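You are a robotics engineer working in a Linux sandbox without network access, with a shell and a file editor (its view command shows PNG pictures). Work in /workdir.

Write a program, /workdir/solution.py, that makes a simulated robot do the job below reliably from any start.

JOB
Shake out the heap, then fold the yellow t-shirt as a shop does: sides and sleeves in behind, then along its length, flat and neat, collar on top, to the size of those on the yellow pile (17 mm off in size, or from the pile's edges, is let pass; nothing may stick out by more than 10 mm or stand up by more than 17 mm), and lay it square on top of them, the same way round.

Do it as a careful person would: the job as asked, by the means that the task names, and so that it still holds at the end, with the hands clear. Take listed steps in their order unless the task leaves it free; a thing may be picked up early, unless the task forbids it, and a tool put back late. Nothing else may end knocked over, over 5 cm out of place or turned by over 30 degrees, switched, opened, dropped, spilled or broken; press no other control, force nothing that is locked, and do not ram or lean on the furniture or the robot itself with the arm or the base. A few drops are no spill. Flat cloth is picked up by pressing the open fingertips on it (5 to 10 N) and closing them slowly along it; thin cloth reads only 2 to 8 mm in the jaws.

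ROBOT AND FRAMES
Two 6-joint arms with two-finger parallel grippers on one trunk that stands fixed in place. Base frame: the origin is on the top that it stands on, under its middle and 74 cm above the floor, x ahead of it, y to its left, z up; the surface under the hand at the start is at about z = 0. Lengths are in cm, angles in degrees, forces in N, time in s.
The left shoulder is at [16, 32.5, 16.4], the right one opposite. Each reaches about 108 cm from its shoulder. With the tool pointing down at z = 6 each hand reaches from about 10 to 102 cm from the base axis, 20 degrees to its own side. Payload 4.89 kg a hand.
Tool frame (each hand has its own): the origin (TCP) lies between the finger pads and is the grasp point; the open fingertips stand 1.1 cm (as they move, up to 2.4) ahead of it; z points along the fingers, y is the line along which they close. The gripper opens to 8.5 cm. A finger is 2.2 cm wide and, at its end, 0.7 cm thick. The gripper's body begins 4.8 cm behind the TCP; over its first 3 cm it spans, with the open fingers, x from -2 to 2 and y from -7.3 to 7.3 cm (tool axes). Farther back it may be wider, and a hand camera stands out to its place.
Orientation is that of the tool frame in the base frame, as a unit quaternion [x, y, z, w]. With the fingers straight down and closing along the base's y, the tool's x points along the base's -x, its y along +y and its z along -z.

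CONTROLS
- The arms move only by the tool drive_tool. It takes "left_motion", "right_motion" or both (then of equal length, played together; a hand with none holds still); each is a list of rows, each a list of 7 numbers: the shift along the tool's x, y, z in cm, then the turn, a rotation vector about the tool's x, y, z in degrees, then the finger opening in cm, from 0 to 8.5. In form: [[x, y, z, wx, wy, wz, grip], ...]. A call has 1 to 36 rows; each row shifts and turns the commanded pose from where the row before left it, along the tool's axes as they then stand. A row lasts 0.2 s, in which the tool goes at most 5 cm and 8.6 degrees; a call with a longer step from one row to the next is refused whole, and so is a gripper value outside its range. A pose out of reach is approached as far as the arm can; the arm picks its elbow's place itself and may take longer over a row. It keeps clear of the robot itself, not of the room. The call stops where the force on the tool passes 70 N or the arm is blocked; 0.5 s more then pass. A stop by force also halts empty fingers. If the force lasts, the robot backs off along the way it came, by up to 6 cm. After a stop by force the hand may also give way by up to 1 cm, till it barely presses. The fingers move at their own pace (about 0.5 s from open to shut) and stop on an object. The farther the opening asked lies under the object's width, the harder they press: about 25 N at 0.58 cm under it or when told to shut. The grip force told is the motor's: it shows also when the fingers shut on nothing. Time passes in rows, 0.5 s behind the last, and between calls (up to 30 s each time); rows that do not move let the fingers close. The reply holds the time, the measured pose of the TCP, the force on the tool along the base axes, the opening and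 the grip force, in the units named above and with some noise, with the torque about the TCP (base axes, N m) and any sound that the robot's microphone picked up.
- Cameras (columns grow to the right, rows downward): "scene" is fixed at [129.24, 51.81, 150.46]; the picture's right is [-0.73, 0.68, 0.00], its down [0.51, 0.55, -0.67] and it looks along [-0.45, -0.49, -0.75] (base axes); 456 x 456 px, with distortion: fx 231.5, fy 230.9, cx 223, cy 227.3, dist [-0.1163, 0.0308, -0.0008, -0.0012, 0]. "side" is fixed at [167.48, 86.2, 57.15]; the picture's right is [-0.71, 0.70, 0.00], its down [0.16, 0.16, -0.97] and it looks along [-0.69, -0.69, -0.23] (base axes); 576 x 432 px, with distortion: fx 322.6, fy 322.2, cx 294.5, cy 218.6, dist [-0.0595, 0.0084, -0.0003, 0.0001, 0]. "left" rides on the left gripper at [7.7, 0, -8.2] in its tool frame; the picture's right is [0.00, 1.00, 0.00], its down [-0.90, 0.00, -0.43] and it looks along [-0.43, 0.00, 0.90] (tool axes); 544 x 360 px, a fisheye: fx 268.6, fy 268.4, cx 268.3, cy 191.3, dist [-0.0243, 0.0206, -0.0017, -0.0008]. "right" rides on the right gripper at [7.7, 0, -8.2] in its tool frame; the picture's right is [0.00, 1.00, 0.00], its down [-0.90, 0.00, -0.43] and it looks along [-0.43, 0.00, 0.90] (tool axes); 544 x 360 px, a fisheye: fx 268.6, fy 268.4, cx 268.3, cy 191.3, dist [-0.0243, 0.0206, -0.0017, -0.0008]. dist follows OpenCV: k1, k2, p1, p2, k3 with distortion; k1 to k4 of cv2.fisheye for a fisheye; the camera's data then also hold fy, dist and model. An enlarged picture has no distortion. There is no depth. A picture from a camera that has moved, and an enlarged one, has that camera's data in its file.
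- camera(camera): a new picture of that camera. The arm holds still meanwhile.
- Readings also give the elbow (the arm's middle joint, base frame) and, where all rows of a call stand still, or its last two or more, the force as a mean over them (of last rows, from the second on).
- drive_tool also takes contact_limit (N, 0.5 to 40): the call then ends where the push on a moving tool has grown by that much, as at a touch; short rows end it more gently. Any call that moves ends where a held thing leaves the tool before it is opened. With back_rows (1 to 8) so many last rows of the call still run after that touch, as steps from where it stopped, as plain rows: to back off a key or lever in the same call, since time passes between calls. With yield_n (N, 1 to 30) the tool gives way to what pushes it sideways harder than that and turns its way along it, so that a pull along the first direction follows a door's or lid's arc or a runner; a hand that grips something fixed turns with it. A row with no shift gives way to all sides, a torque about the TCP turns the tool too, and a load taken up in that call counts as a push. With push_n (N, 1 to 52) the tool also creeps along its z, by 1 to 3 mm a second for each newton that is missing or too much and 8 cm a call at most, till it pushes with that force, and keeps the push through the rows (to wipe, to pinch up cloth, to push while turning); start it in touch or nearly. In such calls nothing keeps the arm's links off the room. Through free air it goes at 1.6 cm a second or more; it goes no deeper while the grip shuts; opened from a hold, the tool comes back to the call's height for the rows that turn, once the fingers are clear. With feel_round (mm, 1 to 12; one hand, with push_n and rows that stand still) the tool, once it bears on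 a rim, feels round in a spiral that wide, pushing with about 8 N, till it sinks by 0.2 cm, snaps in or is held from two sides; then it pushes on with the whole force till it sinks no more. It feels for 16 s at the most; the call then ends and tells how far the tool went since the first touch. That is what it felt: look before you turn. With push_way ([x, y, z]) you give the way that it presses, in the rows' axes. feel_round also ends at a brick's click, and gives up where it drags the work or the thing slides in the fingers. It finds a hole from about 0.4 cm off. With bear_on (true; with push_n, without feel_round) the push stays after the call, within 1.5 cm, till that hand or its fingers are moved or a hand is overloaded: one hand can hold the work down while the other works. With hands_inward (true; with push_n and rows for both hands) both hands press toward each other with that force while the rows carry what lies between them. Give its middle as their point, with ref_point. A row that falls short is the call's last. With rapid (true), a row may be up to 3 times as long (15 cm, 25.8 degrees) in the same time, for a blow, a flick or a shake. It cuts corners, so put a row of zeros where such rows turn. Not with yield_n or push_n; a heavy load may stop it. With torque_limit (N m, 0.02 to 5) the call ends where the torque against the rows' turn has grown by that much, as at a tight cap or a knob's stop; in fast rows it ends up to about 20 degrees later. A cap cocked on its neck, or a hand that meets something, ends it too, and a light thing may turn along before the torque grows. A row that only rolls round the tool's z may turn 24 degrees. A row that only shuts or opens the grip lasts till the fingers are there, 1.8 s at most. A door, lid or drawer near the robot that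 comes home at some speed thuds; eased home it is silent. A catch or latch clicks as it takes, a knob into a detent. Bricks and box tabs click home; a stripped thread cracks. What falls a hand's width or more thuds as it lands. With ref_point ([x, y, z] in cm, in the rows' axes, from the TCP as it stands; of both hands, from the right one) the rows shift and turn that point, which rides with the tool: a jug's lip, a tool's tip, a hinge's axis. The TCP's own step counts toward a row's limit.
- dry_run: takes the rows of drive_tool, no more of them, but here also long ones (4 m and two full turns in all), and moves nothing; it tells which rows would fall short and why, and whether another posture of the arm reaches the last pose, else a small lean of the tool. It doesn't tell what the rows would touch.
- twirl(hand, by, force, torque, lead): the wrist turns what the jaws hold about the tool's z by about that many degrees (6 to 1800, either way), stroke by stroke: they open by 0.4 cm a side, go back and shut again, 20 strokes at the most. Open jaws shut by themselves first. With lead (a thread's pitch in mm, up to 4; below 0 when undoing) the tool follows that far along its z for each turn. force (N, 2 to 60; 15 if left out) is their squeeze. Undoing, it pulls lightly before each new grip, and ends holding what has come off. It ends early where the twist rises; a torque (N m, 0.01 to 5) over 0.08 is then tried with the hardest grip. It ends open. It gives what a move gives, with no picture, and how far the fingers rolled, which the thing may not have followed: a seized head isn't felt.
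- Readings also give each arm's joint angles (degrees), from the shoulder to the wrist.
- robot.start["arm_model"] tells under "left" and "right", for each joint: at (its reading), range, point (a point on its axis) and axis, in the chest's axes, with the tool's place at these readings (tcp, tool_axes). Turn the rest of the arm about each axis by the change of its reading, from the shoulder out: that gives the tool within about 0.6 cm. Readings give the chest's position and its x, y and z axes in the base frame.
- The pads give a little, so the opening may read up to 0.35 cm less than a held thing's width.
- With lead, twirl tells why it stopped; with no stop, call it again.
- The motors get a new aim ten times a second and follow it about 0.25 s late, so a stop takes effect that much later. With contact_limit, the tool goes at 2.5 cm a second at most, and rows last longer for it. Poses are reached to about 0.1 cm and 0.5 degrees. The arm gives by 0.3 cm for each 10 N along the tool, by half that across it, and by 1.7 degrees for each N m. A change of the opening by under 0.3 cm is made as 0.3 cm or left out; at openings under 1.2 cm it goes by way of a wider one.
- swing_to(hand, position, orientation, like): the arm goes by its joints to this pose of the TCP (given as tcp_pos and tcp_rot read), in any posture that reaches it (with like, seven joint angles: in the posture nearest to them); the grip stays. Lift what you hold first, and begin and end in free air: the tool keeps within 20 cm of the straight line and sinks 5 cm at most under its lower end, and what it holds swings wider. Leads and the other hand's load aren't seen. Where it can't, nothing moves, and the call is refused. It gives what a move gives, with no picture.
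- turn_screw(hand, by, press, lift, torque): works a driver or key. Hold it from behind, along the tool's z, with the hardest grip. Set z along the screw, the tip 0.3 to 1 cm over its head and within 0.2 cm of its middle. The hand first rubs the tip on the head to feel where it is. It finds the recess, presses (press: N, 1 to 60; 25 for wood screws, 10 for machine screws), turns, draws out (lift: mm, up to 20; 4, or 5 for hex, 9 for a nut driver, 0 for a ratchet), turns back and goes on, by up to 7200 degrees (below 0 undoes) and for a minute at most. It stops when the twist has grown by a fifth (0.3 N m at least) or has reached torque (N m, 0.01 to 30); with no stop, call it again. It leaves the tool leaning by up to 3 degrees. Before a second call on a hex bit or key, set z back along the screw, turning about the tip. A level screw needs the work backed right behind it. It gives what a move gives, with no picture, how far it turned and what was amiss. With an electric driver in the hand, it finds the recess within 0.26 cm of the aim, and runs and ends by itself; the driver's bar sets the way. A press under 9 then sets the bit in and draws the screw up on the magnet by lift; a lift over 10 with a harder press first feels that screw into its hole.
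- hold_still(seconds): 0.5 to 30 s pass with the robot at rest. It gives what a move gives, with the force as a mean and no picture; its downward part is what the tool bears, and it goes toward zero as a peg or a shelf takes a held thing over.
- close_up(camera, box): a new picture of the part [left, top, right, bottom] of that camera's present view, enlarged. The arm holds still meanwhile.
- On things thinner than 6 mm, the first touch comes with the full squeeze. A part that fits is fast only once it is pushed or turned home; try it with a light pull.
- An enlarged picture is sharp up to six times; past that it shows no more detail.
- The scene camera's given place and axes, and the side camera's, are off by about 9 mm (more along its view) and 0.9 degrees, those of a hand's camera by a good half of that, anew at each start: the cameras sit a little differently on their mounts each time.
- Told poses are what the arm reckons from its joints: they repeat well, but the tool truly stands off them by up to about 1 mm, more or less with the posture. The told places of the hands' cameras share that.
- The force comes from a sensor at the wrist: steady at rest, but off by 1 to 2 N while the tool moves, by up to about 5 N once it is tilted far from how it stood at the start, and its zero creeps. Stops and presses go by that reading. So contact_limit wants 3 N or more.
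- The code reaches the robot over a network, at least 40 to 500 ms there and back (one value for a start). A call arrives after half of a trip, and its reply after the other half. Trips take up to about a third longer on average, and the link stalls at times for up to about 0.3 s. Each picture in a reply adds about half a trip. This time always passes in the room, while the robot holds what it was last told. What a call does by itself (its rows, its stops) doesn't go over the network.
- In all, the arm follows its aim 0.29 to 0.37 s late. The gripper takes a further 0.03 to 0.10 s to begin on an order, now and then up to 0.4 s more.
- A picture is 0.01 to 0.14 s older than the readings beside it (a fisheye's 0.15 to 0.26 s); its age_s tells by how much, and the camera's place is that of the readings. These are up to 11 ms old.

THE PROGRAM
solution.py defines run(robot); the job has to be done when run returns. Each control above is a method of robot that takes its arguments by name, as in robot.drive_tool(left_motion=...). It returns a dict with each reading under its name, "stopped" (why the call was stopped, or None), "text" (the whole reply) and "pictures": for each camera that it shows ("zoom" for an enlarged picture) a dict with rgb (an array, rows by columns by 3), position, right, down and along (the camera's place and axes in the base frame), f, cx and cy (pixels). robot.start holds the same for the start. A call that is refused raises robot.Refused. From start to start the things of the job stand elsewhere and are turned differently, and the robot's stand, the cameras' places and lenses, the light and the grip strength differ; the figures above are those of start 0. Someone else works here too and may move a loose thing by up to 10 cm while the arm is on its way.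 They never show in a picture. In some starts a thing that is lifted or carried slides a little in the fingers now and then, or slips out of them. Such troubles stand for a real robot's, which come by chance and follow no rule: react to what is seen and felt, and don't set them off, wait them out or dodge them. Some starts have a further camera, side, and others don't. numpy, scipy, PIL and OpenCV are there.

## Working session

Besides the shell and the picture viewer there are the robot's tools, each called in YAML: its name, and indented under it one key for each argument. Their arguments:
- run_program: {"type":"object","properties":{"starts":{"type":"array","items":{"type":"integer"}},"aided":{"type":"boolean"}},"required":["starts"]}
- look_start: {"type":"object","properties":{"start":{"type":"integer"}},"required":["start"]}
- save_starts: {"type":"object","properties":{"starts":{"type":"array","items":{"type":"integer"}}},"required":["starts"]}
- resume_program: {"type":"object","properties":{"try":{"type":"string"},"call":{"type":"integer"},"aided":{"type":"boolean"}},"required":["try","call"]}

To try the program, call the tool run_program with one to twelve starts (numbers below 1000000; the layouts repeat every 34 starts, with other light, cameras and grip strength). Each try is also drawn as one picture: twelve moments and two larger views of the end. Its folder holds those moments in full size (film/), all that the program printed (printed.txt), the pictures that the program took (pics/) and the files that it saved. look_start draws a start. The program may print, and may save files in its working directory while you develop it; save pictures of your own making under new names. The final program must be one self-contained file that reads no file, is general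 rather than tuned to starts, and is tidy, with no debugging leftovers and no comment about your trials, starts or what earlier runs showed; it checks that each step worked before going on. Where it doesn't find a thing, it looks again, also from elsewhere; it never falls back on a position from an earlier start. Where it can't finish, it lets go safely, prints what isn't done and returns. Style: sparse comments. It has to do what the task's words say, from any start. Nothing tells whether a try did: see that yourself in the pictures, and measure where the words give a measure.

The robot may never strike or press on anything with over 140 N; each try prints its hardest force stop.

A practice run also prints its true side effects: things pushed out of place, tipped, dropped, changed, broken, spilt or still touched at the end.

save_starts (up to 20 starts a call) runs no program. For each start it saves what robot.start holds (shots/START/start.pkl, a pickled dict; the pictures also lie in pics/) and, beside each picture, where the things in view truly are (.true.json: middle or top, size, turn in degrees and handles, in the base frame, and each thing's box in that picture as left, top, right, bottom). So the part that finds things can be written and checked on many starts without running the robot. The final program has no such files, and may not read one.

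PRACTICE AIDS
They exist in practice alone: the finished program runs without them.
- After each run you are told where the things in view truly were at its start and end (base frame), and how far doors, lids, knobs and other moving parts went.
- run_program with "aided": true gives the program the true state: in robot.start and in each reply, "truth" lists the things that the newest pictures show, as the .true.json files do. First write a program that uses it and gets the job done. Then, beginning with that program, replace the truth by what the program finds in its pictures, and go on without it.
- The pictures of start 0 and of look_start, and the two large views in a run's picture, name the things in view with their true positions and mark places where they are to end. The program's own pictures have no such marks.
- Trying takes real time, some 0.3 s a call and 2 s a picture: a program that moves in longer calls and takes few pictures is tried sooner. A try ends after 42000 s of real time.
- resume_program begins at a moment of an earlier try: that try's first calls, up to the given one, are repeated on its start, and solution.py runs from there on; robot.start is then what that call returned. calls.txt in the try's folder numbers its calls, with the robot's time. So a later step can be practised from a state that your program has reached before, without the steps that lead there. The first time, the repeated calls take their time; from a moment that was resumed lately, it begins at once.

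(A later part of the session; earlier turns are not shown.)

```bash
cd /workdir; f(){ sed -e 's/stopped in row \([0-9]*\) (\([a-z]*\) hand): the force on the tool changed.*/STOP \2/' -e 's/np.float64//g' | cut -c1-250; }; echo 44; sed -n '/^layout/,/plan tips 17.9/p' runs/018_start44/log.txt | f | awk '!/^    [0-9]*[13579] /' | tail -n 62; grep -h "expected" runs/01[78]_start*/log.txt | cut -c1-100 | head -50
```

```text
44
layout False 120.0 {1: ((7.717018121111764), 6.0, 0.0), -1: ((1.0896258116636803), 6.0, 0.0)} 
  folding {1: [([23.0, -22.0], -120, 1, 36.8), ([15.0, -27.0], -120, 1, 40.4), ([18.0, 17.0], 120, 1, 55.2), ([20.0, -21.0], -105, 1, 75.6)], -1: [([15.0, -24.0], -120, -1, 55.2), ([23.0, -22.0], -120, -1, 67.0)]} 
  opening [([11.0, 3.0], 165, -1, 13.7), ([13.0, 1.0], 150, -1, 13.7), ([38.0, 19.0], 75, -1, 13.7), ([38.0, 19.0], 75, 1, 13.9), ([12.0, -2.0], 135, -1, 18.0), ([38.0, 12.0], 60, 1, 18.6), ([33.0, 14.0], 75, -1, 19.2), ([11.0, -8.0], -165, -1, 19.8)
  lines [([57.0, 8.0], 30, 1, 0.1), ([57.0, 8.0], 30, 1, 0.1), ([76.0, 28.0], 45, 1, 0.2), ([68.0, 21.0], 45, 1, 0.2), ([43.0, -16.0], -45, 1, 0.2), ([61.0, 13.0], 45, 1, 0.2), ([66.0, 18.0], 45, 1, 0.3), ([31.0, -24.0], -75, 1, 0.4), ([-14.0, -20.0]
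    12 shirt [[16.7, 12.3, 0.1], [11.0, 16.8, 0.1], [14.3, 28.0, 0.1], [9.2, 8.3, 0.1]] [6.5, 25.1, 0.5] 0.2 11.1 real=568
shape [10.9 18.1] area 287 cut 0.0 red []
hem [-25.8  14.7] -1.2 miss 1.36 red side 0.0
plan tips 26.4 (240, 270) lay [13.  1.] 150 -1 pinch [[[14.8, 27.8, 2.5, 135.3, 17.8, -17.6, 0.0], [9.5, 7.4, 2.5, 345.3, 24.2, -6.3, 0.0]]]
press [2.1 4.2] t=93.0 real=716 l:[14.84, 27.72, 2.79] F[-0.2, -0.6, 1.8] w3.01 r:[9.48, 7.56, 3.06] F[0.1, -1.6, 4.3] w2.94 STOP right
press [6.2 4.2] t=94.2 real=746 l:[14.86, 27.71, 2.76] F[-1.1, 0.2, 5.9] w3.01 r:[9.48, 7.55, 3.06] F[0.1, -1.5, 4.3] w2.94 
pinched t=95.9 real=804 l:[14.86, 27.73, 2.8] F[-1.6, -0.1, 6.7] w0.19 r:[9.53, 7.45, 3.04] F[0.4, 0.9, 3.3] w0.0 
    14 shirt [[16.7, 12.3, 0.1], [11.1, 17.0, 0.1], [13.2, 28.1, 0.1], [9.6, 8.8, 0.1]] [6.4, 25.2, 0.5] 0.2 10.8 real=1004
shape [11.2 17.8] area 282 cut 0.0 red []
hem [-24.7  26.1] -5.3 miss 1.36 red side 0.0
plan tips 27.4 (150, 60) lay [13.  1.] 150 -1 pinch [[[8.2, 26.1, 2.4, 63.6, -13.3, -26.9, 0.0], [10.4, 7.3, 2.4, 153.6, 31.4, -15.6, 0.0]]]
press [10.  11.5] t=141.3 real=1228 l:[8.26, 26.13, 2.82] F[-0.1, -0.8, 8.5] w3.01 r:[10.51, 7.45, 2.98] F[-0.8, 0.9, 12.8] w3.07 
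press [10.5  9.8] t=142.5 real=1286 l:[8.24, 26.12, 2.81] F[0.4, -0.5, 9.0] w3.01 r:[10.52, 7.47, 2.98] F[-1.0, 0.7, 11.1] w3.07 
pinched t=144.2 real=1370 l:[8.35, 26.03, 2.83] F[1.9, -1.1, 10.1] w0.51 r:[10.55, 7.5, 3.03] F[0.9, 3.0, 12.7] w0.19 
moved t=149.7 real=1673 l:[59.52, -11.89, 46.65] F[-0.3, 2.5, 0.6] w0.48 r:[48.96, -30.86, 47.75] F[-0.4, 1.4, -0.1] w0.16 
stretched t=153.3 real=1814 l:[62.35, -7.05, 46.7] F[-0.2, 1.5, 0.6] w0.26 r:[46.15, -35.83, 47.74] F[0.0, 1.0, 0.5] w0.16 STOP left
gap 30.8
moved t=154.4 real=1842 l:[62.81, -6.36, 47.09] F[-0.4, 0.7, 0.1] w0.26 r:[45.83, -36.88, 47.45] F[-0.1, 1.6, 0.1] w0.16 
shaken t=156.8 real=1893 l:[62.8, -6.27, 47.02] F[-0.7, 1.2, 0.2] w0.26 r:[45.77, -37.02, 47.36] F[0.0, 0.8, 0.2] w0.16 
moved t=163.1 real=2110 l:[22.56, 16.54, 3.35] F[0.2, 0.8, 0.8] w0.19 r:[5.01, -12.74, 3.33] F[0.8, -0.8, 0.3] w0.16 
released t=165.4 real=2247 l:[18.82, 18.51, 8.15] F[0.0, 0.3, -0.8] w1.41 r:[1.19, -10.94, 8.27] F[0.1, 0.4, -0.1] w1.44 
    16 shirt [[28.3, -25.7, 0.2], [42.9, 2.1, 0.6], [28.0, 17.7, 0.1], [11.6, -19.5, 0.1]] [24.7, -6.4, 0.2] 0.65 2.5 real=2279
shape [24.  -5.1] area 899 cut 0.0 red [([14.3, -0.0], (9.3))]
hem [-3.1  8.6] 331.8 miss 0.19 red side 3.0668035541121847
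   tucked 12.5 top 15.2 reach 23.4 -20.4
   armpits [(28.1), (27.4)]
plan hem 62.3 (0, 180) lay [ 15. -24.] -120 -1 pinch [[[40.9, 0.9, 2.4, -117.7, 4.6, 8.9, 0.0], [27.9, -23.9, 2.4, 242.3, 2.3, 4.4, 0.0]]]
press [1.5 1.2] t=187.5 real=2366 l:[40.94, 0.88, 2.73] F[-0.4, 1.1, 1.5] w2.56 r:[27.84, -23.9, 2.67] F[-0.1, -0.4, 1.5] w2.75 STOP right
press [0.9 1.8] t=189.2 real=2433 l:[40.94, 0.88, 2.73] F[-0.5, 0.9, 0.9] w2.56 r:[27.85, -23.89, 2.66] F[0.2, -0.1, 2.1] w2.75 STOP right
press [6.9 8.4] t=190.3 real=2467 l:[40.96, 0.87, 2.69] F[-1.2, 1.0, 6.9] w2.56 r:[27.86, -23.89, 2.63] F[0.1, -1.6, 8.7] w2.75 
pinched t=192.1 real=2525 l:[40.94, 0.85, 2.72] F[-2.0, 0.3, 7.5] w0.45 r:[27.89, -23.91, 2.72] F[0.8, 0.0, 5.8] w0.38 
moved t=196.8 real=2637 l:[27.86, 23.22, 47.33] F[0.0, 0.4, -0.3] w0.35 r:[50.13, 9.48, 47.23] F[-0.7, 0.9, -0.1] w0.35 
stretched t=199.2 real=2696 l:[25.24, 24.45, 47.39] F[3.0, -1.9, -0.6] w0.35 r:[52.73, 8.15, 47.35] F[-2.6, 2.4, 0.0] w0.35 STOP left
gap 30.4
moved t=205.3 real=2921 l:[2.03, -16.92, 3.16] F[2.3, -2.7, -0.4] w0.35 r:[30.12, -33.14, 2.65] F[-1.2, 5.9, 9.4] w0.35 
released t=207.7 real=3054 l:[-0.38, -20.78, 8.11] F[0.2, -0.2, -1.5] w1.34 r:[27.87, -36.94, 7.34] F[-0.6, 0.3, 1.3] w1.34 
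    18 shirt [[29.0, -34.9, 1.4], [3.7, -21.3, 1.6], [11.2, 8.4, 0.2], [49.5, -7.8, 0.1]] [36.1, 8.8, 0.2] 0.9 3.5 real=3109
shape [25.8 -9.3] area 1325 cut 0.0 red []
hem [36.3 11.1] 243.9 miss 0.69 red side 0.0
   armpits [(21.3), (18.2)]
plan hem 41.8 (180, 180) lay [ 23. -22.] -120 1 pinch [[[31.4, -27.6, 2.4, -13.5, 9.7, -2.3, 0.0], [4.2, -21.1, 2.4, 166.5, -29.2, 7.0, 0.0]]]
press [6.9 9.8] t=236.9 real=3282 l:[31.43, -27.59, 2.67] F[-0.9, 0.3, 6.3] w2.69 r:[4.24, -20.96, 2.75] F[-0.6, 0.6, 9.8] w2.56 
pinched t=238.6 real=3429 l:[31.47, -27.61, 2.71] F[0.2, 0.3, 5.4] w0.19 r:[4.21, -20.87, 2.79] F[-0.1, 1.2, 9.9] w0.32 
moved t=243.8 real=3684 l:[57.37, 13.31, 47.05] F[-0.2, 0.3, -0.2] w0.19 r:[35.74, 24.25, 47.11] F[-0.4, 0.9, -0.6] w0.19 
stretched t=246.1 real=3777 l:[60.0, 11.69, 47.33] F[-0.8, 2.0, -0.7] w0.19 r:[32.8, 25.98, 47.24] F[0.5, 0.8, 0.8] w0.19 
gap 30.2
moved t=252.2 real=4129 l:[36.56, -29.26, 3.35] F[-0.6, 0.9, -0.1] w0.19 r:[9.36, -13.78, 3.47] F[0.9, 0.1, -0.6] w0.19 
released t=254.6 real=4244 l:[34.1, -33.41, 8.23] F[0.0, -0.4, -0.7] w1.41 r:[7.21, -17.51, 8.21] F[0.4, 0.3, -0.2] w1.41 
    20 shirt [[37.9, -24.0, 0.2], [7.5, -14.8, 0.8], [25.1, 14.0, 0.1], [52.1, -14.9, -0.3]] [49.0, 4.7, 0.2] 0.86 2.2 real=4304
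shape [33.8 -7.7] area 1242 cut 0.0 red []
hem [45.4 14.6] 239.3 miss 0.44 red side 0.0
   tucked 3.9 top 4.7 reach 20.2 -19.2
   armpits [(29.6), (45.0)]
plan tips 17.9 (0, 330) lay [11.  3.] 165 -1 pinch [[[54.7, -9.1, 2.4, -173.2, 9.9, 1.2, 0.0], [9.7, -14.5, 2.4, 336.8, -9.2, 3.9, 0.0]]]
sleeves [58, 39] [ 14.8 -12.1] 361.8 0.19 expected [ 14.6 -10.2]
sleeves [63, 71] [14.1 -2.4] 360.5 0.24 expected [14.5 -3.9]
sleeves [69, 34] [ 16.1 -11.9] 363.1 0.19 expected [ 15.7 -13.1]
sleeves [67, 35] [16.7 -4. ] 368.1 0.16 expected [15.6 -3.8]
sleeves [57, 54] [-50.2  26.7] 329.1 0.17 expected [-49.9  27.5]
sleeves [69, 57] [-47.4  29.9] 330.3 0.29 expected [-47.3  31.6]
sleeves [45, 64] [24.  21.8] 329.4 0.2 expected [24.  21.1]
sleeves [64, 73] [21.8 15.7] 326.2 0.15 expected [19.9 14.8]
sleeves [79, 60] [-51.2  35.9] 334.2 0.16 expected [-50.9  38. ]
sleeves [72, 61] [-53.   29.8] 329.8 0.17 expected [-54.7  28.5]
sleeves [58, 56] [ 14.5 -10.8] 361.4 0.17 expected [ 14.6 -10.1]
sleeves [63, 61] [15.6 -4.9] 367.0 0.14 expected [14.3 -2.6]
sleeves [57, 27] [26.  -8.1] 29.0 0.67 expected [26.2 -9.7]
sleeves [64, 51] [25.  -4.5] 33.5 0.16 expected [23.2 -3.1]
sleeves [70, 55] [36.4 17.7] 238.2 0.31 expected [37.2 18.4]
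sleeves [64, 70] [42.4 12.3] 241.7 0.23 expected [43.3 13.4]
sleeves [40, 50] [48.  15.1] 240.3 0.44 expected [49.8 13.9]
sleeves [34, 63] [42.1 17.8] 239.5 0.1 expected [40.9 19.2]
sleeves [38, 65] [47.8 14.3] 241.2 0.65 expected [49. 14.]
sleeves [75, 60] [39.5 17.3] 240.0 0.28 expected [40.6 18.3]
sleeves [25, 78] [56.2 -0.5] 181.6 0.36 expected [57.6 -3.2]
sleeves [45, 76] [55.2  6.8] 179.8 0.26 expected [56.   7.6]
sleeves [49, 30] [25.3 -8.7] 26.3 0.83 expected [ 26.9 -11. ]
sleeves [73, 67] [22.8 -3.2] 27.4 0.17 expected [23.  -3.8]
sleeves [56, 47] [ 14.6 -12.2] 359.5 0.19 expected [ 14.4 -10.9]
sleeves [66, 71] [14.7 -5.6] 360.8 0.2 expected [14.6 -4. ]
sleeves [45, 68] [24.1 20.1] 327.1 0.15 expected [23.9 19.3]
sleeves [65, 74] [20.8 14.2] 326.4 0.21 expected [19.7 13.2]
sleeves [52, 59] [44.7 14.6] 247.4 0.67 expected [49.8 13.3]
sleeves [57, 72] [37.7 16.9] 248.2 0.11 expected [37.2 17.7]
```

```bash
cd /workdir; ls; wc -l src/*; cat tools/build.sh; ls exp old
```

```text
exp
old
pics
runs
shots
solution.py
src
start0
tools
view
    48 src/a_head.py
    82 src/b_kin.py
   182 src/c_rig.py
   179 src/d_view.py
    40 src/dev.py
   190 src/e_hands.py
   141 src/f_scene.py
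   155 src/g_paths.py
   285 src/h_places.py
   294 src/i_eyes.py
   163 src/j_hands.py
   333 src/k_job.py
  2092 total
#!/bin/bash
cd /workdir; cat $(ls src/[a-y]_*.py) src/dev.py "$@" > solution.py
exp:
cam2.py
e1.py
e2.py
e3.py
e4.py
e5.py
f1.py
f2.py
f3.py
fl.py
v13.py
v14.py
v16.py
v17.py
v18.py

old:
j_work_014b.py
src012
src013
src014
src015
src016
src016b
src017
src017a
src017b
src018
```

```bash
cd /workdir; cat src/k_job.py
```

```text
# ---------------------------------------------------------------- the job

STEPS = ["finding the shirt and the pile", "shaking the shirt out", "folding it", "laying it neatly on the pile"]
ATTEMPTS = 5
EDGE_LOSS = 0.5  # an outline comes out this much smaller than the cloth


class Job:
    def __init__(self, robot):
        self.rig = Rig(robot)
        self.eyes, self.hands = Eyes(self.rig), Hands(self.rig)
        self.done, self.layout = 0, None

    def find(self):
        """Surveys the table, and tells the pile from the heap."""
        for rise in (0, 5, -4):
            TAG[0] = "survey"  # dev
            try:
                views = self.eyes.survey(rise)
                table = MAP.fill(find_table(views))
                self.eyes.table = MAP.depth(table)
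                yellow, others = find_things(views, table)
                yellow.sort(key=lambda mask: -mask.sum())
                centres = [MAP.points()[mask][:, :2].mean(0) for mask in yellow]
                log("yellow", [(c.round(1).tolist(), m.sum() / 4) for c, m in zip(centres, yellow)], "others", [(MAP.points()[m][:, :2].mean(0).round().tolist(), m.sum() / 4) for m in others])  # dev
                for k, centre in enumerate(centres if len(centres) > 1 else []):
                    pile = as_pile(self.look_at_pile(centre, 5.0), centre, self.eyes.table)
                    if pile:
                        self.scene = Scene(self.rig, table, others, pile)
                        self.place, self.radius = centres[k == 0], 22.0
                        return
            except Trouble as trouble:
                print("Looking again:", trouble)
        raise Trouble("the heap and the yellow pile were not both found")

    def look_at_pile(self, centre, z):
        TAG[0] = "pile" if z == 5 else "final"  # dev
        return self.eyes.look(centre, z, 19.0, 38.0, 28.0)

    def follow_pile(self, shunned=False):
        """Measures the pile anew, which may have been moved."""
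        old = self.scene.pile
        centre = old.centre
        for _ in range(3):
            views = self.look_at_pile(centre, 5.0)
            pile = as_pile(views, centre, self.eyes.table, shunned)
            if pile and abs(wrap(pile.angle - old.angle)) < 60 and max(abs(pile.length - old.length), abs(pile.width - old.width)) < 1.2:
                self.scene.set_pile(pile)
                if dist(pile.centre, old.centre) > 2:
                    self.layout = Layout(self.layout.planner)
                return
            centre = pile_shape(views, centre, old.top - 1.4, self.eyes.table, shunned).centre
        if dist(centre, old.centre) > 1.5:
            raise Trouble("the pile is no longer as it was")

    def see_shirt(self):
        """The shirt's outline, looked for farther around where it isn't wholly in view."""
        TAG[0] = "shirt"  # dev
        pile, shape = self.scene.pile, None
        for wider in (0, 8, 20):
            radius = self.radius + wider
            views = self.eyes.look(self.place, 0.5, radius, min(60.0, 15 + 1.25 * radius), enlarged=wider < 20)
            for view in views:
                view.cover(np.array([at(corner, z) for corner in pile.corners(1.2) for z in (0.0, pile.top)]))
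            try:
                shape = Shape(views, self.place, 0.5, self.eyes.table, np.any([~self.scene.table, *self.scene.others], axis=0))
            except Trouble:
                continue
            self.place = shape.centre
            log("shape", shape.centre.round(1), "area", round(shape.area), "cut", round(shape.cut, 3), "red", shape.reds)  # dev
            if shape.cut < 0.02 or wider:
                return shape
        if shape is None:
            raise Trouble("the shirt is not to be seen")
        return shape

    def expect(self, lay, behind):
        self.place, self.radius = lay.end - behind * lay.way, 31.0

    def spread(self):
        """Hangs the shirt by its tips, then by its hem, till it lies flat and face down; gives its outline and frame."""
        shunned, hem_lays, smooth = [], 0, False
        for _ in range(9):
            budget()  # dev
            shape, plan, ready = self.see_shirt(), NO_PLAN, False
            frame, miss = shape.hem(reach=10)
            log("hem", frame.origin.round(1), round(frame.angle, 1), "miss", round(miss, 2), "red side", shape.red_side(frame))  # dev
            if miss < 0.85:
                frame = shape.hem(reach=20, angles=[frame.angle])[0] if miss < 0.6 else frame
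                face = -1 if shape.red_side(frame) * self.scene.pile.red_side > 0 else 1
                ready = miss < 0.6 and shape.lies_flat(frame) and self.layout.folding_cost(frame, 400) < 400
                if not (ready and smooth) and hem_lays < shape.hem_lays_worth(frame):
                    plan = self.by_the_hem(shape, frame, face)
            by_hem = plan is not NO_PLAN
            if ready and not by_hem:
                return shape, frame
            if not by_hem:
                plan = self.by_the_tips(shape, shunned)
            hem_lays, smooth, by_tips = hem_lays + 1 if by_hem else 0, False, plan.used.all() and not by_hem
            log("plan", "hem" if by_hem else "tips" if by_tips else "line", round(plan.cost, 1), plan.twists, "lay", plan.outcome.end.round(), round(bearing(plan.outcome.way)), plan.outcome.side, "pinch", plan["pinch"].round(1).tolist())  # dev
            if self.hands.pinch(plan):
                self.expect(plan.outcome, 13 if by_tips else 20)
                plan.outcome.cost += 2 if by_hem else 8  # a lay that is needed again is then made elsewhere
                self.hands.lay_out(plan, by_hem)
                smooth, self.layout.missed = by_hem and face > 0, []
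                shunned = fingertips(plan["lay"][-1])[:, :2] if by_tips else []
            else:
                self.layout.missed.append(fingertips(plan["pinch"][0])[:, :2])
                shunned = self.layout.missed[-1] if by_tips and not len(shunned) else []
        raise Trouble("the shirt does not come to lie flat")

    def by_the_hem(self, shape, frame, face):
        corners = [shape.hem_corner(frame, side, HALF_WIDTH - 1.5, 1.1) for side in (1, -1)]
        return self.layout.spreading([(corners[::side], self.layout.folding[side * face]) for side in (1, -1)], 2.7, HEM_SPAN, FLIPS)

    def by_the_tips(self, shape, shunned):
        """Plans to hang the shirt by two tips that lie far apart and are not the shunned pair, or else by one tip."""
        def merit(pair):
            tips = np.array([tip for tip, _ in pair])
            aside = np.abs((tips - shunned[0]) @ perp(unit(shunned[1] - shunned[0]))).max() if len(shunned) else 0.0
            return dist(*tips) + 4 * (pair[0][1] + pair[1][1]) + 0.6 * aside

        corners = shape.corners()
        for (a, _), (b, _) in sorted(itertools.combinations(corners, 2), key=merit, reverse=True)[:12]:
            if not all(any(dist(tip, spot) < 6 for spot in shunned) for tip in (a, b)):
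                tips = [shape.inside(tip, 1.3) for tip in (a, b)]
                plan = self.layout.spreading([(tips[::order], self.layout.opening) for order in (1, -1)], 3.0, SLEEVE_SPAN, TWISTS)
                if plan is not NO_PLAN:
                    return plan
        return self.layout.trailing([shape.inside(tip, 1.3) for tip, _ in corners], 0.0)

    def draw_sleeves_out(self, shape, frame):
        """Draws the shirt to one side and back: the sleeve that trails unrolls its cuff."""
        miss = 0.0
        log("sleeves", [round(shape.sleeve_area(frame, side)) for side in (1, -1)])  # dev
        for across in self.layout.tug_ways(frame):
            plan = self.layout.tug(frame, shape.side_grips(frame, np.sign(across)), across)
            if plan is NO_PLAN:
                break
            if not (self.hands.pinch(plan) or self.hands.pinch(plan)):
                raise Trouble("a side of the shirt cannot be pinched up")
            self.hands.move(plan["drag"], step=2.5)
            self.hands.release(plan)
            frame = Frame(frame.xy((0, across + 1.2 * np.sign(across))), frame.angle)
            self.place, self.radius = frame.xy((LENGTH / 2, 0)), 29.0
            shape = self.see_shirt()
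            fitted, miss = shape.hem(reach=20, angles=[frame.angle])
            log("sleeves", [round(shape.sleeve_area(fitted, side)) for side in (1, -1)], fitted.origin.round(1), round(fitted.angle, 1), round(miss, 2), "expected", frame.origin.round(1))  # dev
            frame = fitted if miss < 0.7 else frame
        if miss >= 0.7:
            raise Trouble("the shirt no longer lies flat")
        return shape, frame

    def fold_sides(self, shape, frame):
        """Folds one side in, then the other; gives the strip's rectangle."""
        width, halves = self.scene.pile.width, [HALF_WIDTH, HALF_WIDTH]
        half = crease_at(LENGTH - 6, width)
        for k, side in enumerate((1, -1)):
            for attempt in range(4):
                u, v = frame.uv(shape.rim).T
                out = side * v - crease_at(u, width)
                needed = [out[u < 22].max(initial=0) > 2.2, out[u > 30].max(initial=0) > 2.2]
                log("side", side, "frame", frame.origin.round(1), round(frame.angle, 1), "edge", shape.edge(frame, side, 2, 40)[::2].round(1), needed)  # dev
                if not any(needed):
                    break
                if attempt == 3:
                    raise Trouble("a side of the shirt stays out")
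                self.place, self.radius = frame.xy((LENGTH / 2, 0)), 28.0
                self.fold_side(shape, frame, side, 1.5 + 0.6 * k, needed)
                shape = self.see_shirt()
                fits = [shape.hem([*halves[:k], reach, *halves[k + 1:]], angles=[frame.angle]) for reach in (half, HALF_WIDTH)]
                frame, miss = min(fits, key=lambda fit: fit[1])
                log("refit", [round(fit[1], 2) for fit in fits])  # dev
                if miss > 1.0:
                    raise Trouble("the shirt has lost its shape")
            halves[k] = half
            frame = shape.squared(frame, [1, -1][:k + 1], width)
        strip = shape.box(frame.angle)
        log("strip", strip.origin.round(1), np.round([strip.angle, strip.length, strip.width, shape.jut(strip)], 1), (shape.edge(frame, 1, 4, 42) + shape.edge(frame, -1, 4, 42))[::2].round(1))  # dev
        if abs(strip.width + EDGE_LOSS - 2 * crease_at(LENGTH / 2, width)) > 1.4 or abs(strip.length - LENGTH) > 3:
            raise Trouble("the sides are not folded to size")
        return strip

    def fold_side(self, shape, frame, side, level, needed):
        """Folds in the sleeve, the hem's corner or both, as needed; a hand that isn't needed goes along higher up."""
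        grips = np.where(np.array(needed)[:, None], shape.side_grips(frame, side), SIDE_GRIPS * [1, side])
        plan = self.layout.side_fold(frame, grips, level)
        if plan is NO_PLAN:
            raise Trouble("a side of the shirt is out of reach")
        plan.used = np.where(frame.uv(plan["pinch"][0, :, :2])[:, 0] > 25, needed[1], needed[0])
        plan.states[:, ~plan.used, 2] += 6
        log("fold", grips.round(1).tolist(), round(plan.cost, 1), plan["pinch"].round(1).tolist(), plan["fold"][-1].round(1).tolist())  # dev
        if self.hands.pinch(plan):
            self.hands.move(plan["fold"], step=3.5)
            self.hands.release(plan)

    def see_folded(self, box, leeway=7.0):
        """The folded shirt's rectangle, which keeps its direction unless it seems turned by more than the leeway."""
        self.place, self.radius = box.centre, box.length / 2 + 9
        shape = self.see_shirt()
        turned = shape.box(box.angle)
        box = turned if turned.length > 27 or abs(turned.angle - box.angle) > leeway else shape.box(box.angle, exact=True)
        log("box", box.origin.round(1), np.round([box.angle, box.length, box.width, shape.jut(box), turned.angle], 1))  # dev
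        return box

    @staticmethod
    def within_reach(plan_for, box):
        """A plan for the folded shirt, with the hands farther in from its sides if need be."""
        plans = (plan_for(box.narrowed(by)) for by in (0.0, 1.0, -0.8, 2.5, 4.0))
        return next((plan for plan in plans if plan is not NO_PLAN), NO_PLAN)

    def fold_hem(self, box):
        """Folds the strip's hem up to its collar; gives the folded shirt's rectangle."""
        pile = self.scene.pile
        for _ in range(3):
            plan = self.within_reach(self.layout.hem_fold, box)
            if plan is NO_PLAN:
                raise Trouble("the hem is out of reach")
            log("hem fold", round(plan.cost, 1), plan["pinch"].round(1).tolist(), plan["fold"][-1].round(1).tolist())  # dev
            if self.hands.pinch(plan):
                self.hands.move(plan["fold"], step=4)
                self.hands.release(plan)
                box = plan.outcome
                snap(self.rig, at(box.centre, 2), 17, "hemfold")  # dev
            box = self.see_folded(box)
            if box.length < LENGTH - 3:
                break
        if max(abs(box.length + EDGE_LOSS - pile.length), abs(box.width + EDGE_LOSS - pile.width)) > 1.5:
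            raise Trouble("the shirt is not folded to size")
        return box

    def tow(self, box):
        plan = self.layout.towing(box)
        if plan is NO_PLAN:
            raise Trouble("the folded shirt is out of reach")
        log("tow", round(plan.cost, 1), plan.outcome.origin.round(1), round(plan.outcome.angle, 1), plan["pinch"].round(1).tolist(), plan["drag"][-1].round(1).tolist())  # dev
        if not self.hands.pinch(plan, -box.axes[0], 0.45):
            return self.see_folded(box)
        self.hands.move(plan["drag"], step=2.0)
        self.hands.withdraw(plan)
        return self.see_folded(plan.outcome, 0.0)

    def stack(self, box):
        """Lifts the folded shirt and lays it on the pile."""
        self.follow_pile(MAP.fill(box.corners(1.5)))
        bites = [0.15, 0.45, 0.55]
        for _ in range(6):
            plan = self.within_reach(self.layout.placing, box)
            if plan is NO_PLAN:
                box = self.tow(box)
                continue
            log("stack", box.origin.round(1), np.round([box.angle, box.length, box.width], 1), round(plan.cost, 1), plan["pinch"].round(1).tolist(), plan["lay"][-1].round(1).tolist())  # dev
            if self.hands.pinch(plan, -box.axes[0], bites.pop() if bites else 0.15):
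                return self.hands.lay_on_pile(plan, self.scene.pile.axes[0])
            box = self.see_folded(box)
        raise Trouble("the folded shirt cannot be picked up")

    def see_top(self):
        pile = self.scene.pile
        return Top(self.look_at_pile(pile.centre, pile.top + 2), pile, self.eyes.table)

    def set_down(self):
        """Lays out on the open table what hangs from a hand, and lets go."""
        hanging, plan = self.hands.holding() & (self.rig.state[:, 2] > 9), NO_PLAN
        if hanging.any() and self.layout:
            plan = self.layout.setting_down(hanging.argmax(), self.rig.state[hanging.argmax(), :2])
        if plan is NO_PLAN:
            return self.hands.let_go()
        log("set down", hanging, self.rig.state.round(1).tolist(), plan.outcome.end.round(), round(bearing(plan.outcome.way)))  # dev
        self.expect(plan.outcome, 20)
        self.hands.approach(plan)
        self.hands.lay_down(plan)

    def clear_pile(self):
        """Takes the shirt off the pile if it lies there."""
        for _ in range(4):
            top = self.see_top()
            log("clear pile", top.covered)  # dev
            if top.covered < 0.3:
                return
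            plan = self.layout.trailing(top.grips(), top.pile.top + 0.5)
            log("off the pile", round(plan.cost, 1), plan["pinch"].round(1).tolist(), plan.outcome.end.round())  # dev
            if self.hands.pinch(plan):
                self.expect(plan.outcome, 20)
                self.hands.lay_out(plan)
        raise Trouble("the shirt cannot be taken off the pile")

    def attempt(self):
        self.done = 1
        shape, frame = self.draw_sleeves_out(*self.spread())
        self.done = 2
        box = self.fold_hem(self.fold_sides(shape, frame))
        self.done = 3
        self.stack(box)
        top = self.see_top()
        snap(self.rig, at(self.scene.pile.centre, 7), 17, "end")  # dev
        keep("pilebox", vars(self.scene.pile))  # dev
        if not top.neat():
            raise Trouble("the shirt does not lie neatly on the pile")

    def do(self):
        self.find()
        self.layout = Layout(Planner(self.rig, self.scene))
        for tried in range(ATTEMPTS):
            try:
                if tried:
                    self.radius = 31.0
                    self.set_down()
                    self.clear_pile()
                return self.attempt()
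            except Trouble as trouble:
                log("AGAIN", trouble)  # dev
                if tried == ATTEMPTS - 1:
                    raise
                print("Beginning again:", trouble)


def run(robot):
    setup(robot)  # dev
    job = Job(robot)
    try:
        job.do()
    except Budget:  # dev
        log("BUDGET")  # dev
    except (Trouble, robot.Refused) as trouble:
        log("TROUBLE", trouble)  # dev
        print(f"Stopped: {trouble}. Not done: {', '.join(STEPS[job.done:])}.")
        try:
            job.set_down()
        except Trouble:
            job.hands.let_go()
```

```bash
cd /workdir; cat src/a_head.py src/i_eyes.py
```

```text
"""Shakes out a heaped t-shirt, folds it as a shop does and lays it on the pile. Lengths are in cm."""
import itertools
import math

import cv2
import numpy as np
from scipy import ndimage
from scipy.optimize import least_squares
from scipy.spatial import cKDTree
from scipy.spatial.transform import Rotation

HANDS = ("left", "right")
UP = np.array([0.0, 0.0, 1.0])


def unit(v):
    v = np.asarray(v, float)
    return v / np.maximum(np.linalg.norm(v, axis=-1, keepdims=True), 1e-9)


def dist(a, b):
    return float(np.linalg.norm(np.asarray(a, float) - b))


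def heading(deg):
    return np.array([math.cos(math.radians(deg)), math.sin(math.radians(deg))])


def bearing(v):
    return math.degrees(math.atan2(v[1], v[0]))


def wrap(deg):
    return (deg + 180.0) % 360.0 - 180.0


def perp(v):
    return np.array([-v[1], v[0]])


def at(xy, z):
    return np.array([xy[0], xy[1], z], float)


def tool(yaw, lean=(0.0, 0.0)):
    """Fingers down, the camera looking along yaw; lean (degrees along x, y) tips the wrist that way."""
    upright = Rotation.from_euler("z", yaw, degrees=True).as_matrix() @ np.diag([-1.0, 1.0, -1.0])
    return Rotation.from_rotvec([-lean[1], lean[0], 0.0], degrees=True).as_matrix() @ upright


# ---------------------------------------------------------------- looking

SURVEY = [pose((48, 26), 50, 0, 8.5, (8, 0)), pose((42, 26), 48, -75, 8.5, (3, -10)),
          pose((22, 18), 48, 0, 8.5, (45, 0)), pose((45, 25), 45, 70, 8.5, (3, 8))]
MIRROR = np.array([1, -1, 1, -1, 1, -1, 1])


class Eyes:
    """The two hand cameras."""

    def __init__(self, rig):
        self.rig, self.errors, self.table = rig, np.zeros((2, 6)), None
        self.lenses = [View(rig.robot.start["pictures"][hand]) for hand in HANDS]
        rot = rotations(rig.state[0])
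        self.mount_place, self.mount_axes = (self.lenses[0].place - rig.state[0, :3]) @ rot, self.lenses[0].axes @ rot

    def shoot(self, i, around=None):
        if around is None:
            reply = self.rig.robot.camera(camera=HANDS[i])
        else:
            spots = self._pixels(i, self.rig.state[i], around)
            limit = self.lenses[i].clear.shape[::-1]
            box = np.clip([spots.min(0), spots.max(0)], 0, limit).round().astype(int)
            reply = self.rig.robot.close_up(camera=HANDS[i], box=box.ravel().tolist())
        view = View(reply["pictures"][HANDS[i] if around is None else "zoom"], i)
        view.hide(*blockers(self.rig.arms, self.rig.state, i))
        view.remount(self.errors[i])
        keep(TAG[0], dict(pic=reply["pictures"][HANDS[i] if around is None else "zoom"], state=self.rig.state.copy(), truth=reply.get("truth"), cam=HANDS[i], errors=self.errors))  # dev
        tell(reply)  # dev
        return view

    def survey(self, rise=0.0):
        views = []
        for state in SURVEY:
            state = changed(state, (0, -rise, rise))
            self.rig.travel(state, state * MIRROR)
            self.rig.settle()
            views += [self.shoot(0), self.shoot(1)]
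        self.errors = calibrate(views)
        return views

    def _camera(self, states):
        rots = rotations(states)
        return states[..., :3] + rots @ self.mount_place, self.mount_axes @ rots.swapaxes(-1, -2)

    def _pixels(self, i, states, points):
        places, axes = self._camera(states)
        return self.lenses[i].project((points - places[..., None, :]) @ axes.swapaxes(-1, -2))

    def _vantage(self, points, distance, earlier, apart):
        """The hand, and the states of both, for a good view of the points from above and not as the earlier ones."""
        rig, count, middle, best = self.rig, 400, points.mean(0), (np.inf,)
        for i in (0, 1):
            states = np.zeros((count, 2, 7))
            yaws = rig.random.uniform(-np.pi, np.pi, count)
            states[:, i, 3], states[..., 6] = np.degrees(yaws), 8.5
            states[:, i, 4:6] = 14 * np.c_[np.cos(yaws), np.sin(yaws)] + rig.random.normal(0, 14, (count, 2))
            places, axes = self._camera(states[:, i])
            sights = unit(axes[:, 2] - 0.21 * axes[:, 1])
            farther = rig.random.uniform(0.85, 1.15, (count, 1))
            states[:, i, :3] = middle - distance * farther * sights - places
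            costs = (1 + sights[:, 2]) * 30 + 10 * (farther[:, 0] - 1) ** 2
            costs += np.linalg.norm(states[:, i, :3] - rig.state[i, :3], axis=1) / 50
            costs += np.abs([rig.unwound(i, state)[3] - rig.state[i, 3] for state in states[:, i]]) / 90
            for view in earlier:
                costs += np.maximum(0, apart - np.degrees(np.arccos(sights @ unit(middle - view.place)))) ** 2 / 10
            spots = self._pixels(i, states[:, i], points)
            outside = ((spots < 5) | (spots > np.array(self.lenses[i].clear.shape[::-1]) - 5)).any(-1)
            eyes = self._camera(states[:, i])[0][:, None] + 0 * points
            lines = np.stack([eyes + unit(points - eyes), points + 0 * eyes], -2)
            for k, parked in enumerate(self._parking(1 - i)):
                states[:, 1 - i] = parked
                links, radii = blockers(rig.arms, states, i)
                hidden = outside | (segment_gaps(lines, links) < radii).any(-1)
                total = costs + 40 * hidden.mean(1) + 3 * strain(rig.room(states)) + 0.7 * (k > 0)
                total += np.maximum(0, -15 - MAP.sample(self.table, states[..., :2])).sum(1)
                best = min(best, (total.min(), i, states[total.argmin()].copy()), key=lambda entry: entry[0])
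        return best[1:]

    def _parking(self, i):
        state, arm = self.rig.state[i], self.rig.arms[i]
        ways = [way * np.sign(arm.base[1]) for way in (-50, 0, 50, 110)]
        return [changed(state, z=max(state[2], 20), grip=8.5)] + [pose(arm.base[:2] + 36 * heading(way), 30, way, 8.5) for way in ways]

    def look(self, centre, z, radius, distance, apart=18.0, enlarged=True):
        """Two views of that disc, from directions that many degrees apart."""
        points = np.array([at(centre + radius * share * heading(way), z) for share in (0.5, 1) for way in range(0, 360, 30)])
        points = points[enlarged | (MAP.sample(self.table, points[:, :2]) > -2)]
        views = []
        for _ in range(6):
            i, states = self._vantage(points, distance, views, apart)
            try:
                self.rig.travel(*states)
            except Trouble as trouble:
                print("Looking from elsewhere:", trouble)
                continue
            self.rig.settle()
            views.append(self.shoot(i, points if enlarged else None))
            if len(views) == 2:
                return views
        raise Trouble("the cameras cannot be brought over the work")


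class Shape:
    """The outline of one yellow thing on a level plane, and the middle of its print's red part (None if unseen)."""

    def __init__(self, views, centre, z, table, shunned, border=-0.5):
        self.grid = grid = Grid(centre, 45, 0.2)
        xy = grid.points()[..., :2]
        allowed = (MAP.sample(table, xy) > 0) & (MAP.sample(shunned, xy) < 0.5)
        seen, yellow, patches, red = zip(*(self._layers(*view.flat(grid, z), allowed) for view in views))
        pieces = grid.pieces(grid.close(votes(yellow, seen) > 0.99, -0.35), 100)
        if not pieces:
            raise Trouble("nothing yellow is seen there")
        self.mask = ndimage.binary_fill_holes(pieces[0])
        self.depth, self.rim, self.inner = grid.depth(self.mask), grid.outline(self.mask), xy[self.mask][::7]
        self.area, self.centre = self.mask.sum() * grid.cell ** 2, self.inner.mean(0)
        within = grid.grow(grid.fill(hull(self.rim)), -border)
        reds = grid.pieces((votes(red, seen) > 0.4) & within, 8)
        self.red = xy[reds[0]].mean(0) if reds else None
        self.printed = xy[reds[0] | (votes(patches, seen) > 0.4) & within & grid.grow(reds[0], 8)].mean(0) if reds else None
        self.reds = [(xy[r].mean(0).round(1).tolist(), round(r.sum() * 0.04, 1)) for r in reds]  # dev
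        self.cut = (grid.sample(grid.depth(np.any(seen, axis=0)), self.rim) < 0.7).mean()
        self.known = grid.depth(np.any(seen, axis=0) & allowed)

    def _layers(self, rgb, seen, allowed):
        grid = self.grid
        yellow, red = colours(rgb, seen & allowed)
        yellow = grid.close(yellow & seen & allowed, 0.3)
        shade = grey(rgb)
        busy = (grid.blur((shade - grid.blur(shade, 0.5)) ** 2, 0.6) > 0.075 ** 2) & seen & allowed
        patches, red = (grid.close(grid.close(busy & layer, 0.4), -thin) for layer, thin in ((~yellow, 0.9), (red, 0.5)))
        return seen, ndimage.binary_fill_holes(yellow), patches, red

    def red_side(self, frame):
        """How far the print's red part lies toward v, from the print's middle and the shirt's; 0 without a print."""
        return 0.0 if self.red is None else frame.uv(2 * self.red - self.printed)[1]

    def inside(self, point, depth):
        """The nearest spot that lies that deep in the cloth."""
        deep = self.grid.points()[self.depth >= depth][:, :2]
        return deep[np.linalg.norm(deep - point, axis=1).argmin()]

    def hem(self, halves=(HALF_WIDTH, HALF_WIDTH), reach=13.0, angles=range(0, 360, 10)):
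        """The frame in which the hem and the ends of the two sides fit the outline best, and their mean miss."""
        marks = np.array([(LENGTH, v) for v in np.linspace(1.5 - halves[1], halves[0] - 1.5, 12)]
                         + [(LENGTH - u, v) for u in np.linspace(2, reach, 8) for v in (halves[0], -halves[1])])

        def misses(guess):
            return self.grid.sample(self.depth, Frame(guess[:2], guess[2]).xy(marks - [LENGTH, 0]))

        def miss(guess):
            printed = self.red is not None and (self.red - guess[:2]) @ heading(guess[2]) > -10
            return np.minimum(np.abs(misses(guess)), 2.5).mean() + printed

        guesses = []
        for angle in angles:
            u, v = Frame((0, 0), angle).uv(self.inner).T
            band = v[u > u.max() - 10]
            guesses.append([*Frame((0, 0), angle).xy((u.max() - 1, (band.min() + band.max() - halves[0] + halves[1]) / 2)), angle])
        fits = [least_squares(misses, guess, loss="cauchy", f_scale=0.5, x_scale=[1, 1, 4], diff_step=1e-3).x for guess in sorted(guesses, key=miss)[:6]]
        best = min(fits, key=miss)
        return Frame(best[:2] - LENGTH * heading(best[2]), best[2]), miss(best)

    def edge(self, frame, side, low, high):
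        """How far out the outline runs on that side, at each cm between the two u."""
        u, v = frame.uv(self.rim).T
        return np.array([np.max(side * v[np.abs(u - spot) < 0.5], initial=0.0) for spot in np.arange(low, high + 0.1)])

    def lies_flat(self, frame):
        """Whether the shirt lies face down at its full length, with both shoulders and sleeves out."""
        u, v = frame.uv(self.rim).T
        spots = frame.xy(np.concatenate([SHOULDER, SHOULDER * [1, -1]]))
        tucked = (np.minimum(self.grid.sample(self.known, spots) - 0.5, 0) - self.grid.sample(self.depth, spots)).max()
        log("   tucked", round(tucked, 1), "top", u.min().round(1), "reach", v.max().round(1), v.min().round(1))  # dev
        return self.red is None and u.min() < 2.2 and tucked < 2.5 and min(v.max(), -v.min()) > 18

    def hem_lays_worth(self, frame):
        """How often in a row it is worth laying the shirt out by this hem."""
        u, v = frame.uv(self.rim).T
        log("   armpits", [u[side * v > HALF_WIDTH + 1.5].max(initial=0).round(1) for side in (1, -1)])  # dev
        return 0 if u[np.abs(v) > HALF_WIDTH + 1.5].max(initial=0) > 30 else 4 if u.min() < 2.2 else 2

    def squared(self, frame, sides, width):
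        """The frame in which the folded edges lie as they should."""
        u = np.arange(6, 42)
        offsets = np.mean([side * (self.edge(frame, side, u[0], u[-1]) - crease_at(u, width) - 0.15) for side in sides], axis=0)
        slope, offset = np.polyfit(u, offsets, 1)
        return Frame(frame.xy((0, offset)), frame.angle + math.degrees(slope))

    def jut(self, box):
        return box.outside(self.rim).max()

    def hem_corner(self, frame, side, across, depth):
        """The spot that far across the hem and that deep in it."""
        end = self.edge(Frame(frame.origin, frame.angle - 90), 1, -side * across, -side * across)[0]
        return self.inside(frame.xy((min(end, LENGTH + 1) - depth, side * across)), depth - 0.1)

    def side_grips(self, frame, side):
        """The tip of the sleeve and the corner of the hem on that side, as (u, v)."""
        u, v = frame.uv(self.rim).T
        k = np.argmax(np.where(u < 22, side * v - 0.45 * u, -np.inf))
        tip = np.array([u[k], v[k]])
        sleeve = tip + 1.5 * unit([14, side * 15] - tip)
        hem = (LENGTH - 1.6, side * (np.median(self.edge(frame, side, LENGTH - 4, LENGTH - 2)) - 1.1))
        return frame.uv([self.inside(frame.xy(sleeve), 1.1), self.inside(frame.xy(hem), 0.9)])

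    def sleeve_area(self, frame, side):
        u, v = frame.uv(self.inner).T
        return self.area * np.mean((u < 24) & (side * v > HALF_WIDTH + 0.8))

    def box(self, angle, exact=False):
        """The rectangle of a folded shirt whose u runs along that angle, about or exactly."""
        frame = Frame(self.centre, angle)
        for _ in range(2):
            reach = int(np.ptp(frame.uv(self.rim)[:, 0]) / 2 - 4)
            left, right = (self.edge(frame, side, -reach, reach) for side in (1, -1))
            middle = (left - right) / 2
            slope, offset = (0.0, np.median(middle[reach:])) if exact else np.polyfit(np.arange(-reach, reach + 1), middle, 1)
            frame = Frame(frame.xy((0, offset)), frame.angle + math.degrees(math.atan(slope)))
        ahead, behind = (np.percentile(self.edge(Frame(frame.origin, frame.angle - 90), side, -7, 7), 80) for side in (1, -1))
        return Box(frame.xy(((ahead - behind) / 2, 0)), frame.angle, ahead + behind, np.median(left + right))

    def corners(self):
        """The tips of the outline, each with its sharpness."""
        ring = hull(self.rim)
        near = [(np.linalg.norm(self.inner - point, axis=1) < 3.5).sum() * 7 * self.grid.cell ** 2 for point in ring]
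        chosen = []
        for k in np.argsort(near):
            if all(dist(ring[k], point) > 5 for point, _ in chosen):
                chosen.append((ring[k], 1 - near[k] / (0.5 * math.pi * 3.5 ** 2)))
        return chosen


def relief(views, grid, heights):
    """The height of each cell, where the weave looks the same in all views."""
    def weave(view, z):
        image = cv2.cvtColor(view.flat(grid, z)[0], cv2.COLOR_RGB2GRAY)
        image = grid.blur(image, 0.08) - grid.blur(image, 0.5)
        return image / np.sqrt(grid.blur(image ** 2, 0.6) + 2.0)

    costs = np.array([grid.blur(np.var([weave(view, z) for view in views], axis=0), 0.7) for z in heights])
    best = np.clip(costs.argmin(0), 1, len(heights) - 2)
    below, there, above = (np.take_along_axis(costs, best[None] + k, 0)[0] for k in (-1, 0, 1))
    return heights[best] + (heights[1] - heights[0]) * np.clip((below - above) / (2 * (below - 2 * there + above) + 1e-9), -1, 1)


def pile_shape(views, centre, z, table, shunned=False):
    return Shape(views, centre, z, table, shunned | (np.linalg.norm(MAP.points()[..., :2] - centre, axis=-1) > 19), 2.0)


def as_pile(views, centre, table, shunned=False):
    """The folded shirts that the views show there, with the side of their print's red part; None for anything else."""
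    heights = relief(views, Grid(centre, 6, 0.1), np.arange(0.5, 14, 0.25))
    top = float(np.median(heights))
    shape = pile_shape(views, centre, top - 0.8, table, shunned)
    middle, sides, angle = cv2.minAreaRect(shape.rim.astype(np.float32))
    log("as_pile", top, np.median(np.abs(heights - top)), shape.area / np.prod(sides), sides, shape.reds, shape.cut)  # dev
    if np.median(np.abs(heights - top)) > 0.4 or shape.area < 0.82 * np.prod(sides) or shape.red is None:
        return None
    angle += 90 * (sides[1] > sides[0])
    box = shape.box(angle + 180 * ((shape.red - middle) @ heading(angle) < 0))
    pile = Box(box.centre, box.angle, box.length + 0.7, box.width + 0.7, top + 0.6)
    pile.red_side, pile.red = shape.red_side(pile), pile.uv(shape.red)
    log("pile", pile.centre.round(2), np.round([pile.angle, pile.length, pile.width, pile.top, pile.red_side], 2))  # dev
    return pile


class Top:
    """What lies on top of the pile."""

    def __init__(self, views, pile, table):
        grid = Grid(pile.centre, 14, 0.1)
        self.pile, self.shape = pile, pile_shape(views, pile.centre, pile.top + 0.6, table)
        spots = grid.points()[::5, ::5, :2]
        inner = pile.outside(spots) < -2.5
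        heights = ndimage.median_filter(relief(views, grid, np.arange(2, 16, 0.25))[::5, ::5], 7)[inner] - pile.top
        self.raised = spots[inner][heights > 0.3]
        self.covered, self.peak = (heights > 0.3).mean(), np.percentile(heights, 99)

    def neat(self):
        """Whether a shirt of the pile's size covers it flatly, within its edges and with the print where theirs is."""
        sides = np.sort(cv2.minAreaRect(self.shape.rim.astype(np.float32))[1])
        misfit = max(self.shape.jut(self.pile), *np.abs(sides - [self.pile.width, self.pile.length]))
        shift = np.inf if self.shape.red is None else np.abs(self.pile.uv(self.shape.red) - self.pile.red + [1.3, 0]).max()
        log("top covered %.2f peak %.2f jut %.2f" % (self.covered, self.peak, self.shape.jut(self.pile)), sides.round(1), "print", None if self.shape.red is None else (self.pile.uv(self.shape.red) - self.pile.red).round(2), self.shape.reds)  # dev
        return self.covered > 0.85 and self.peak < 4.5 and misfit < 1.7 and shift < 2.2

    def grips(self):
        """Spots well within what lies there."""
        goals = self.raised.mean(0) + np.array([(0, 0), (4, 0), (-4, 0), (0, 4), (0, -4)])
        return self.raised[cKDTree(self.raised).query(goals)[1]]
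```

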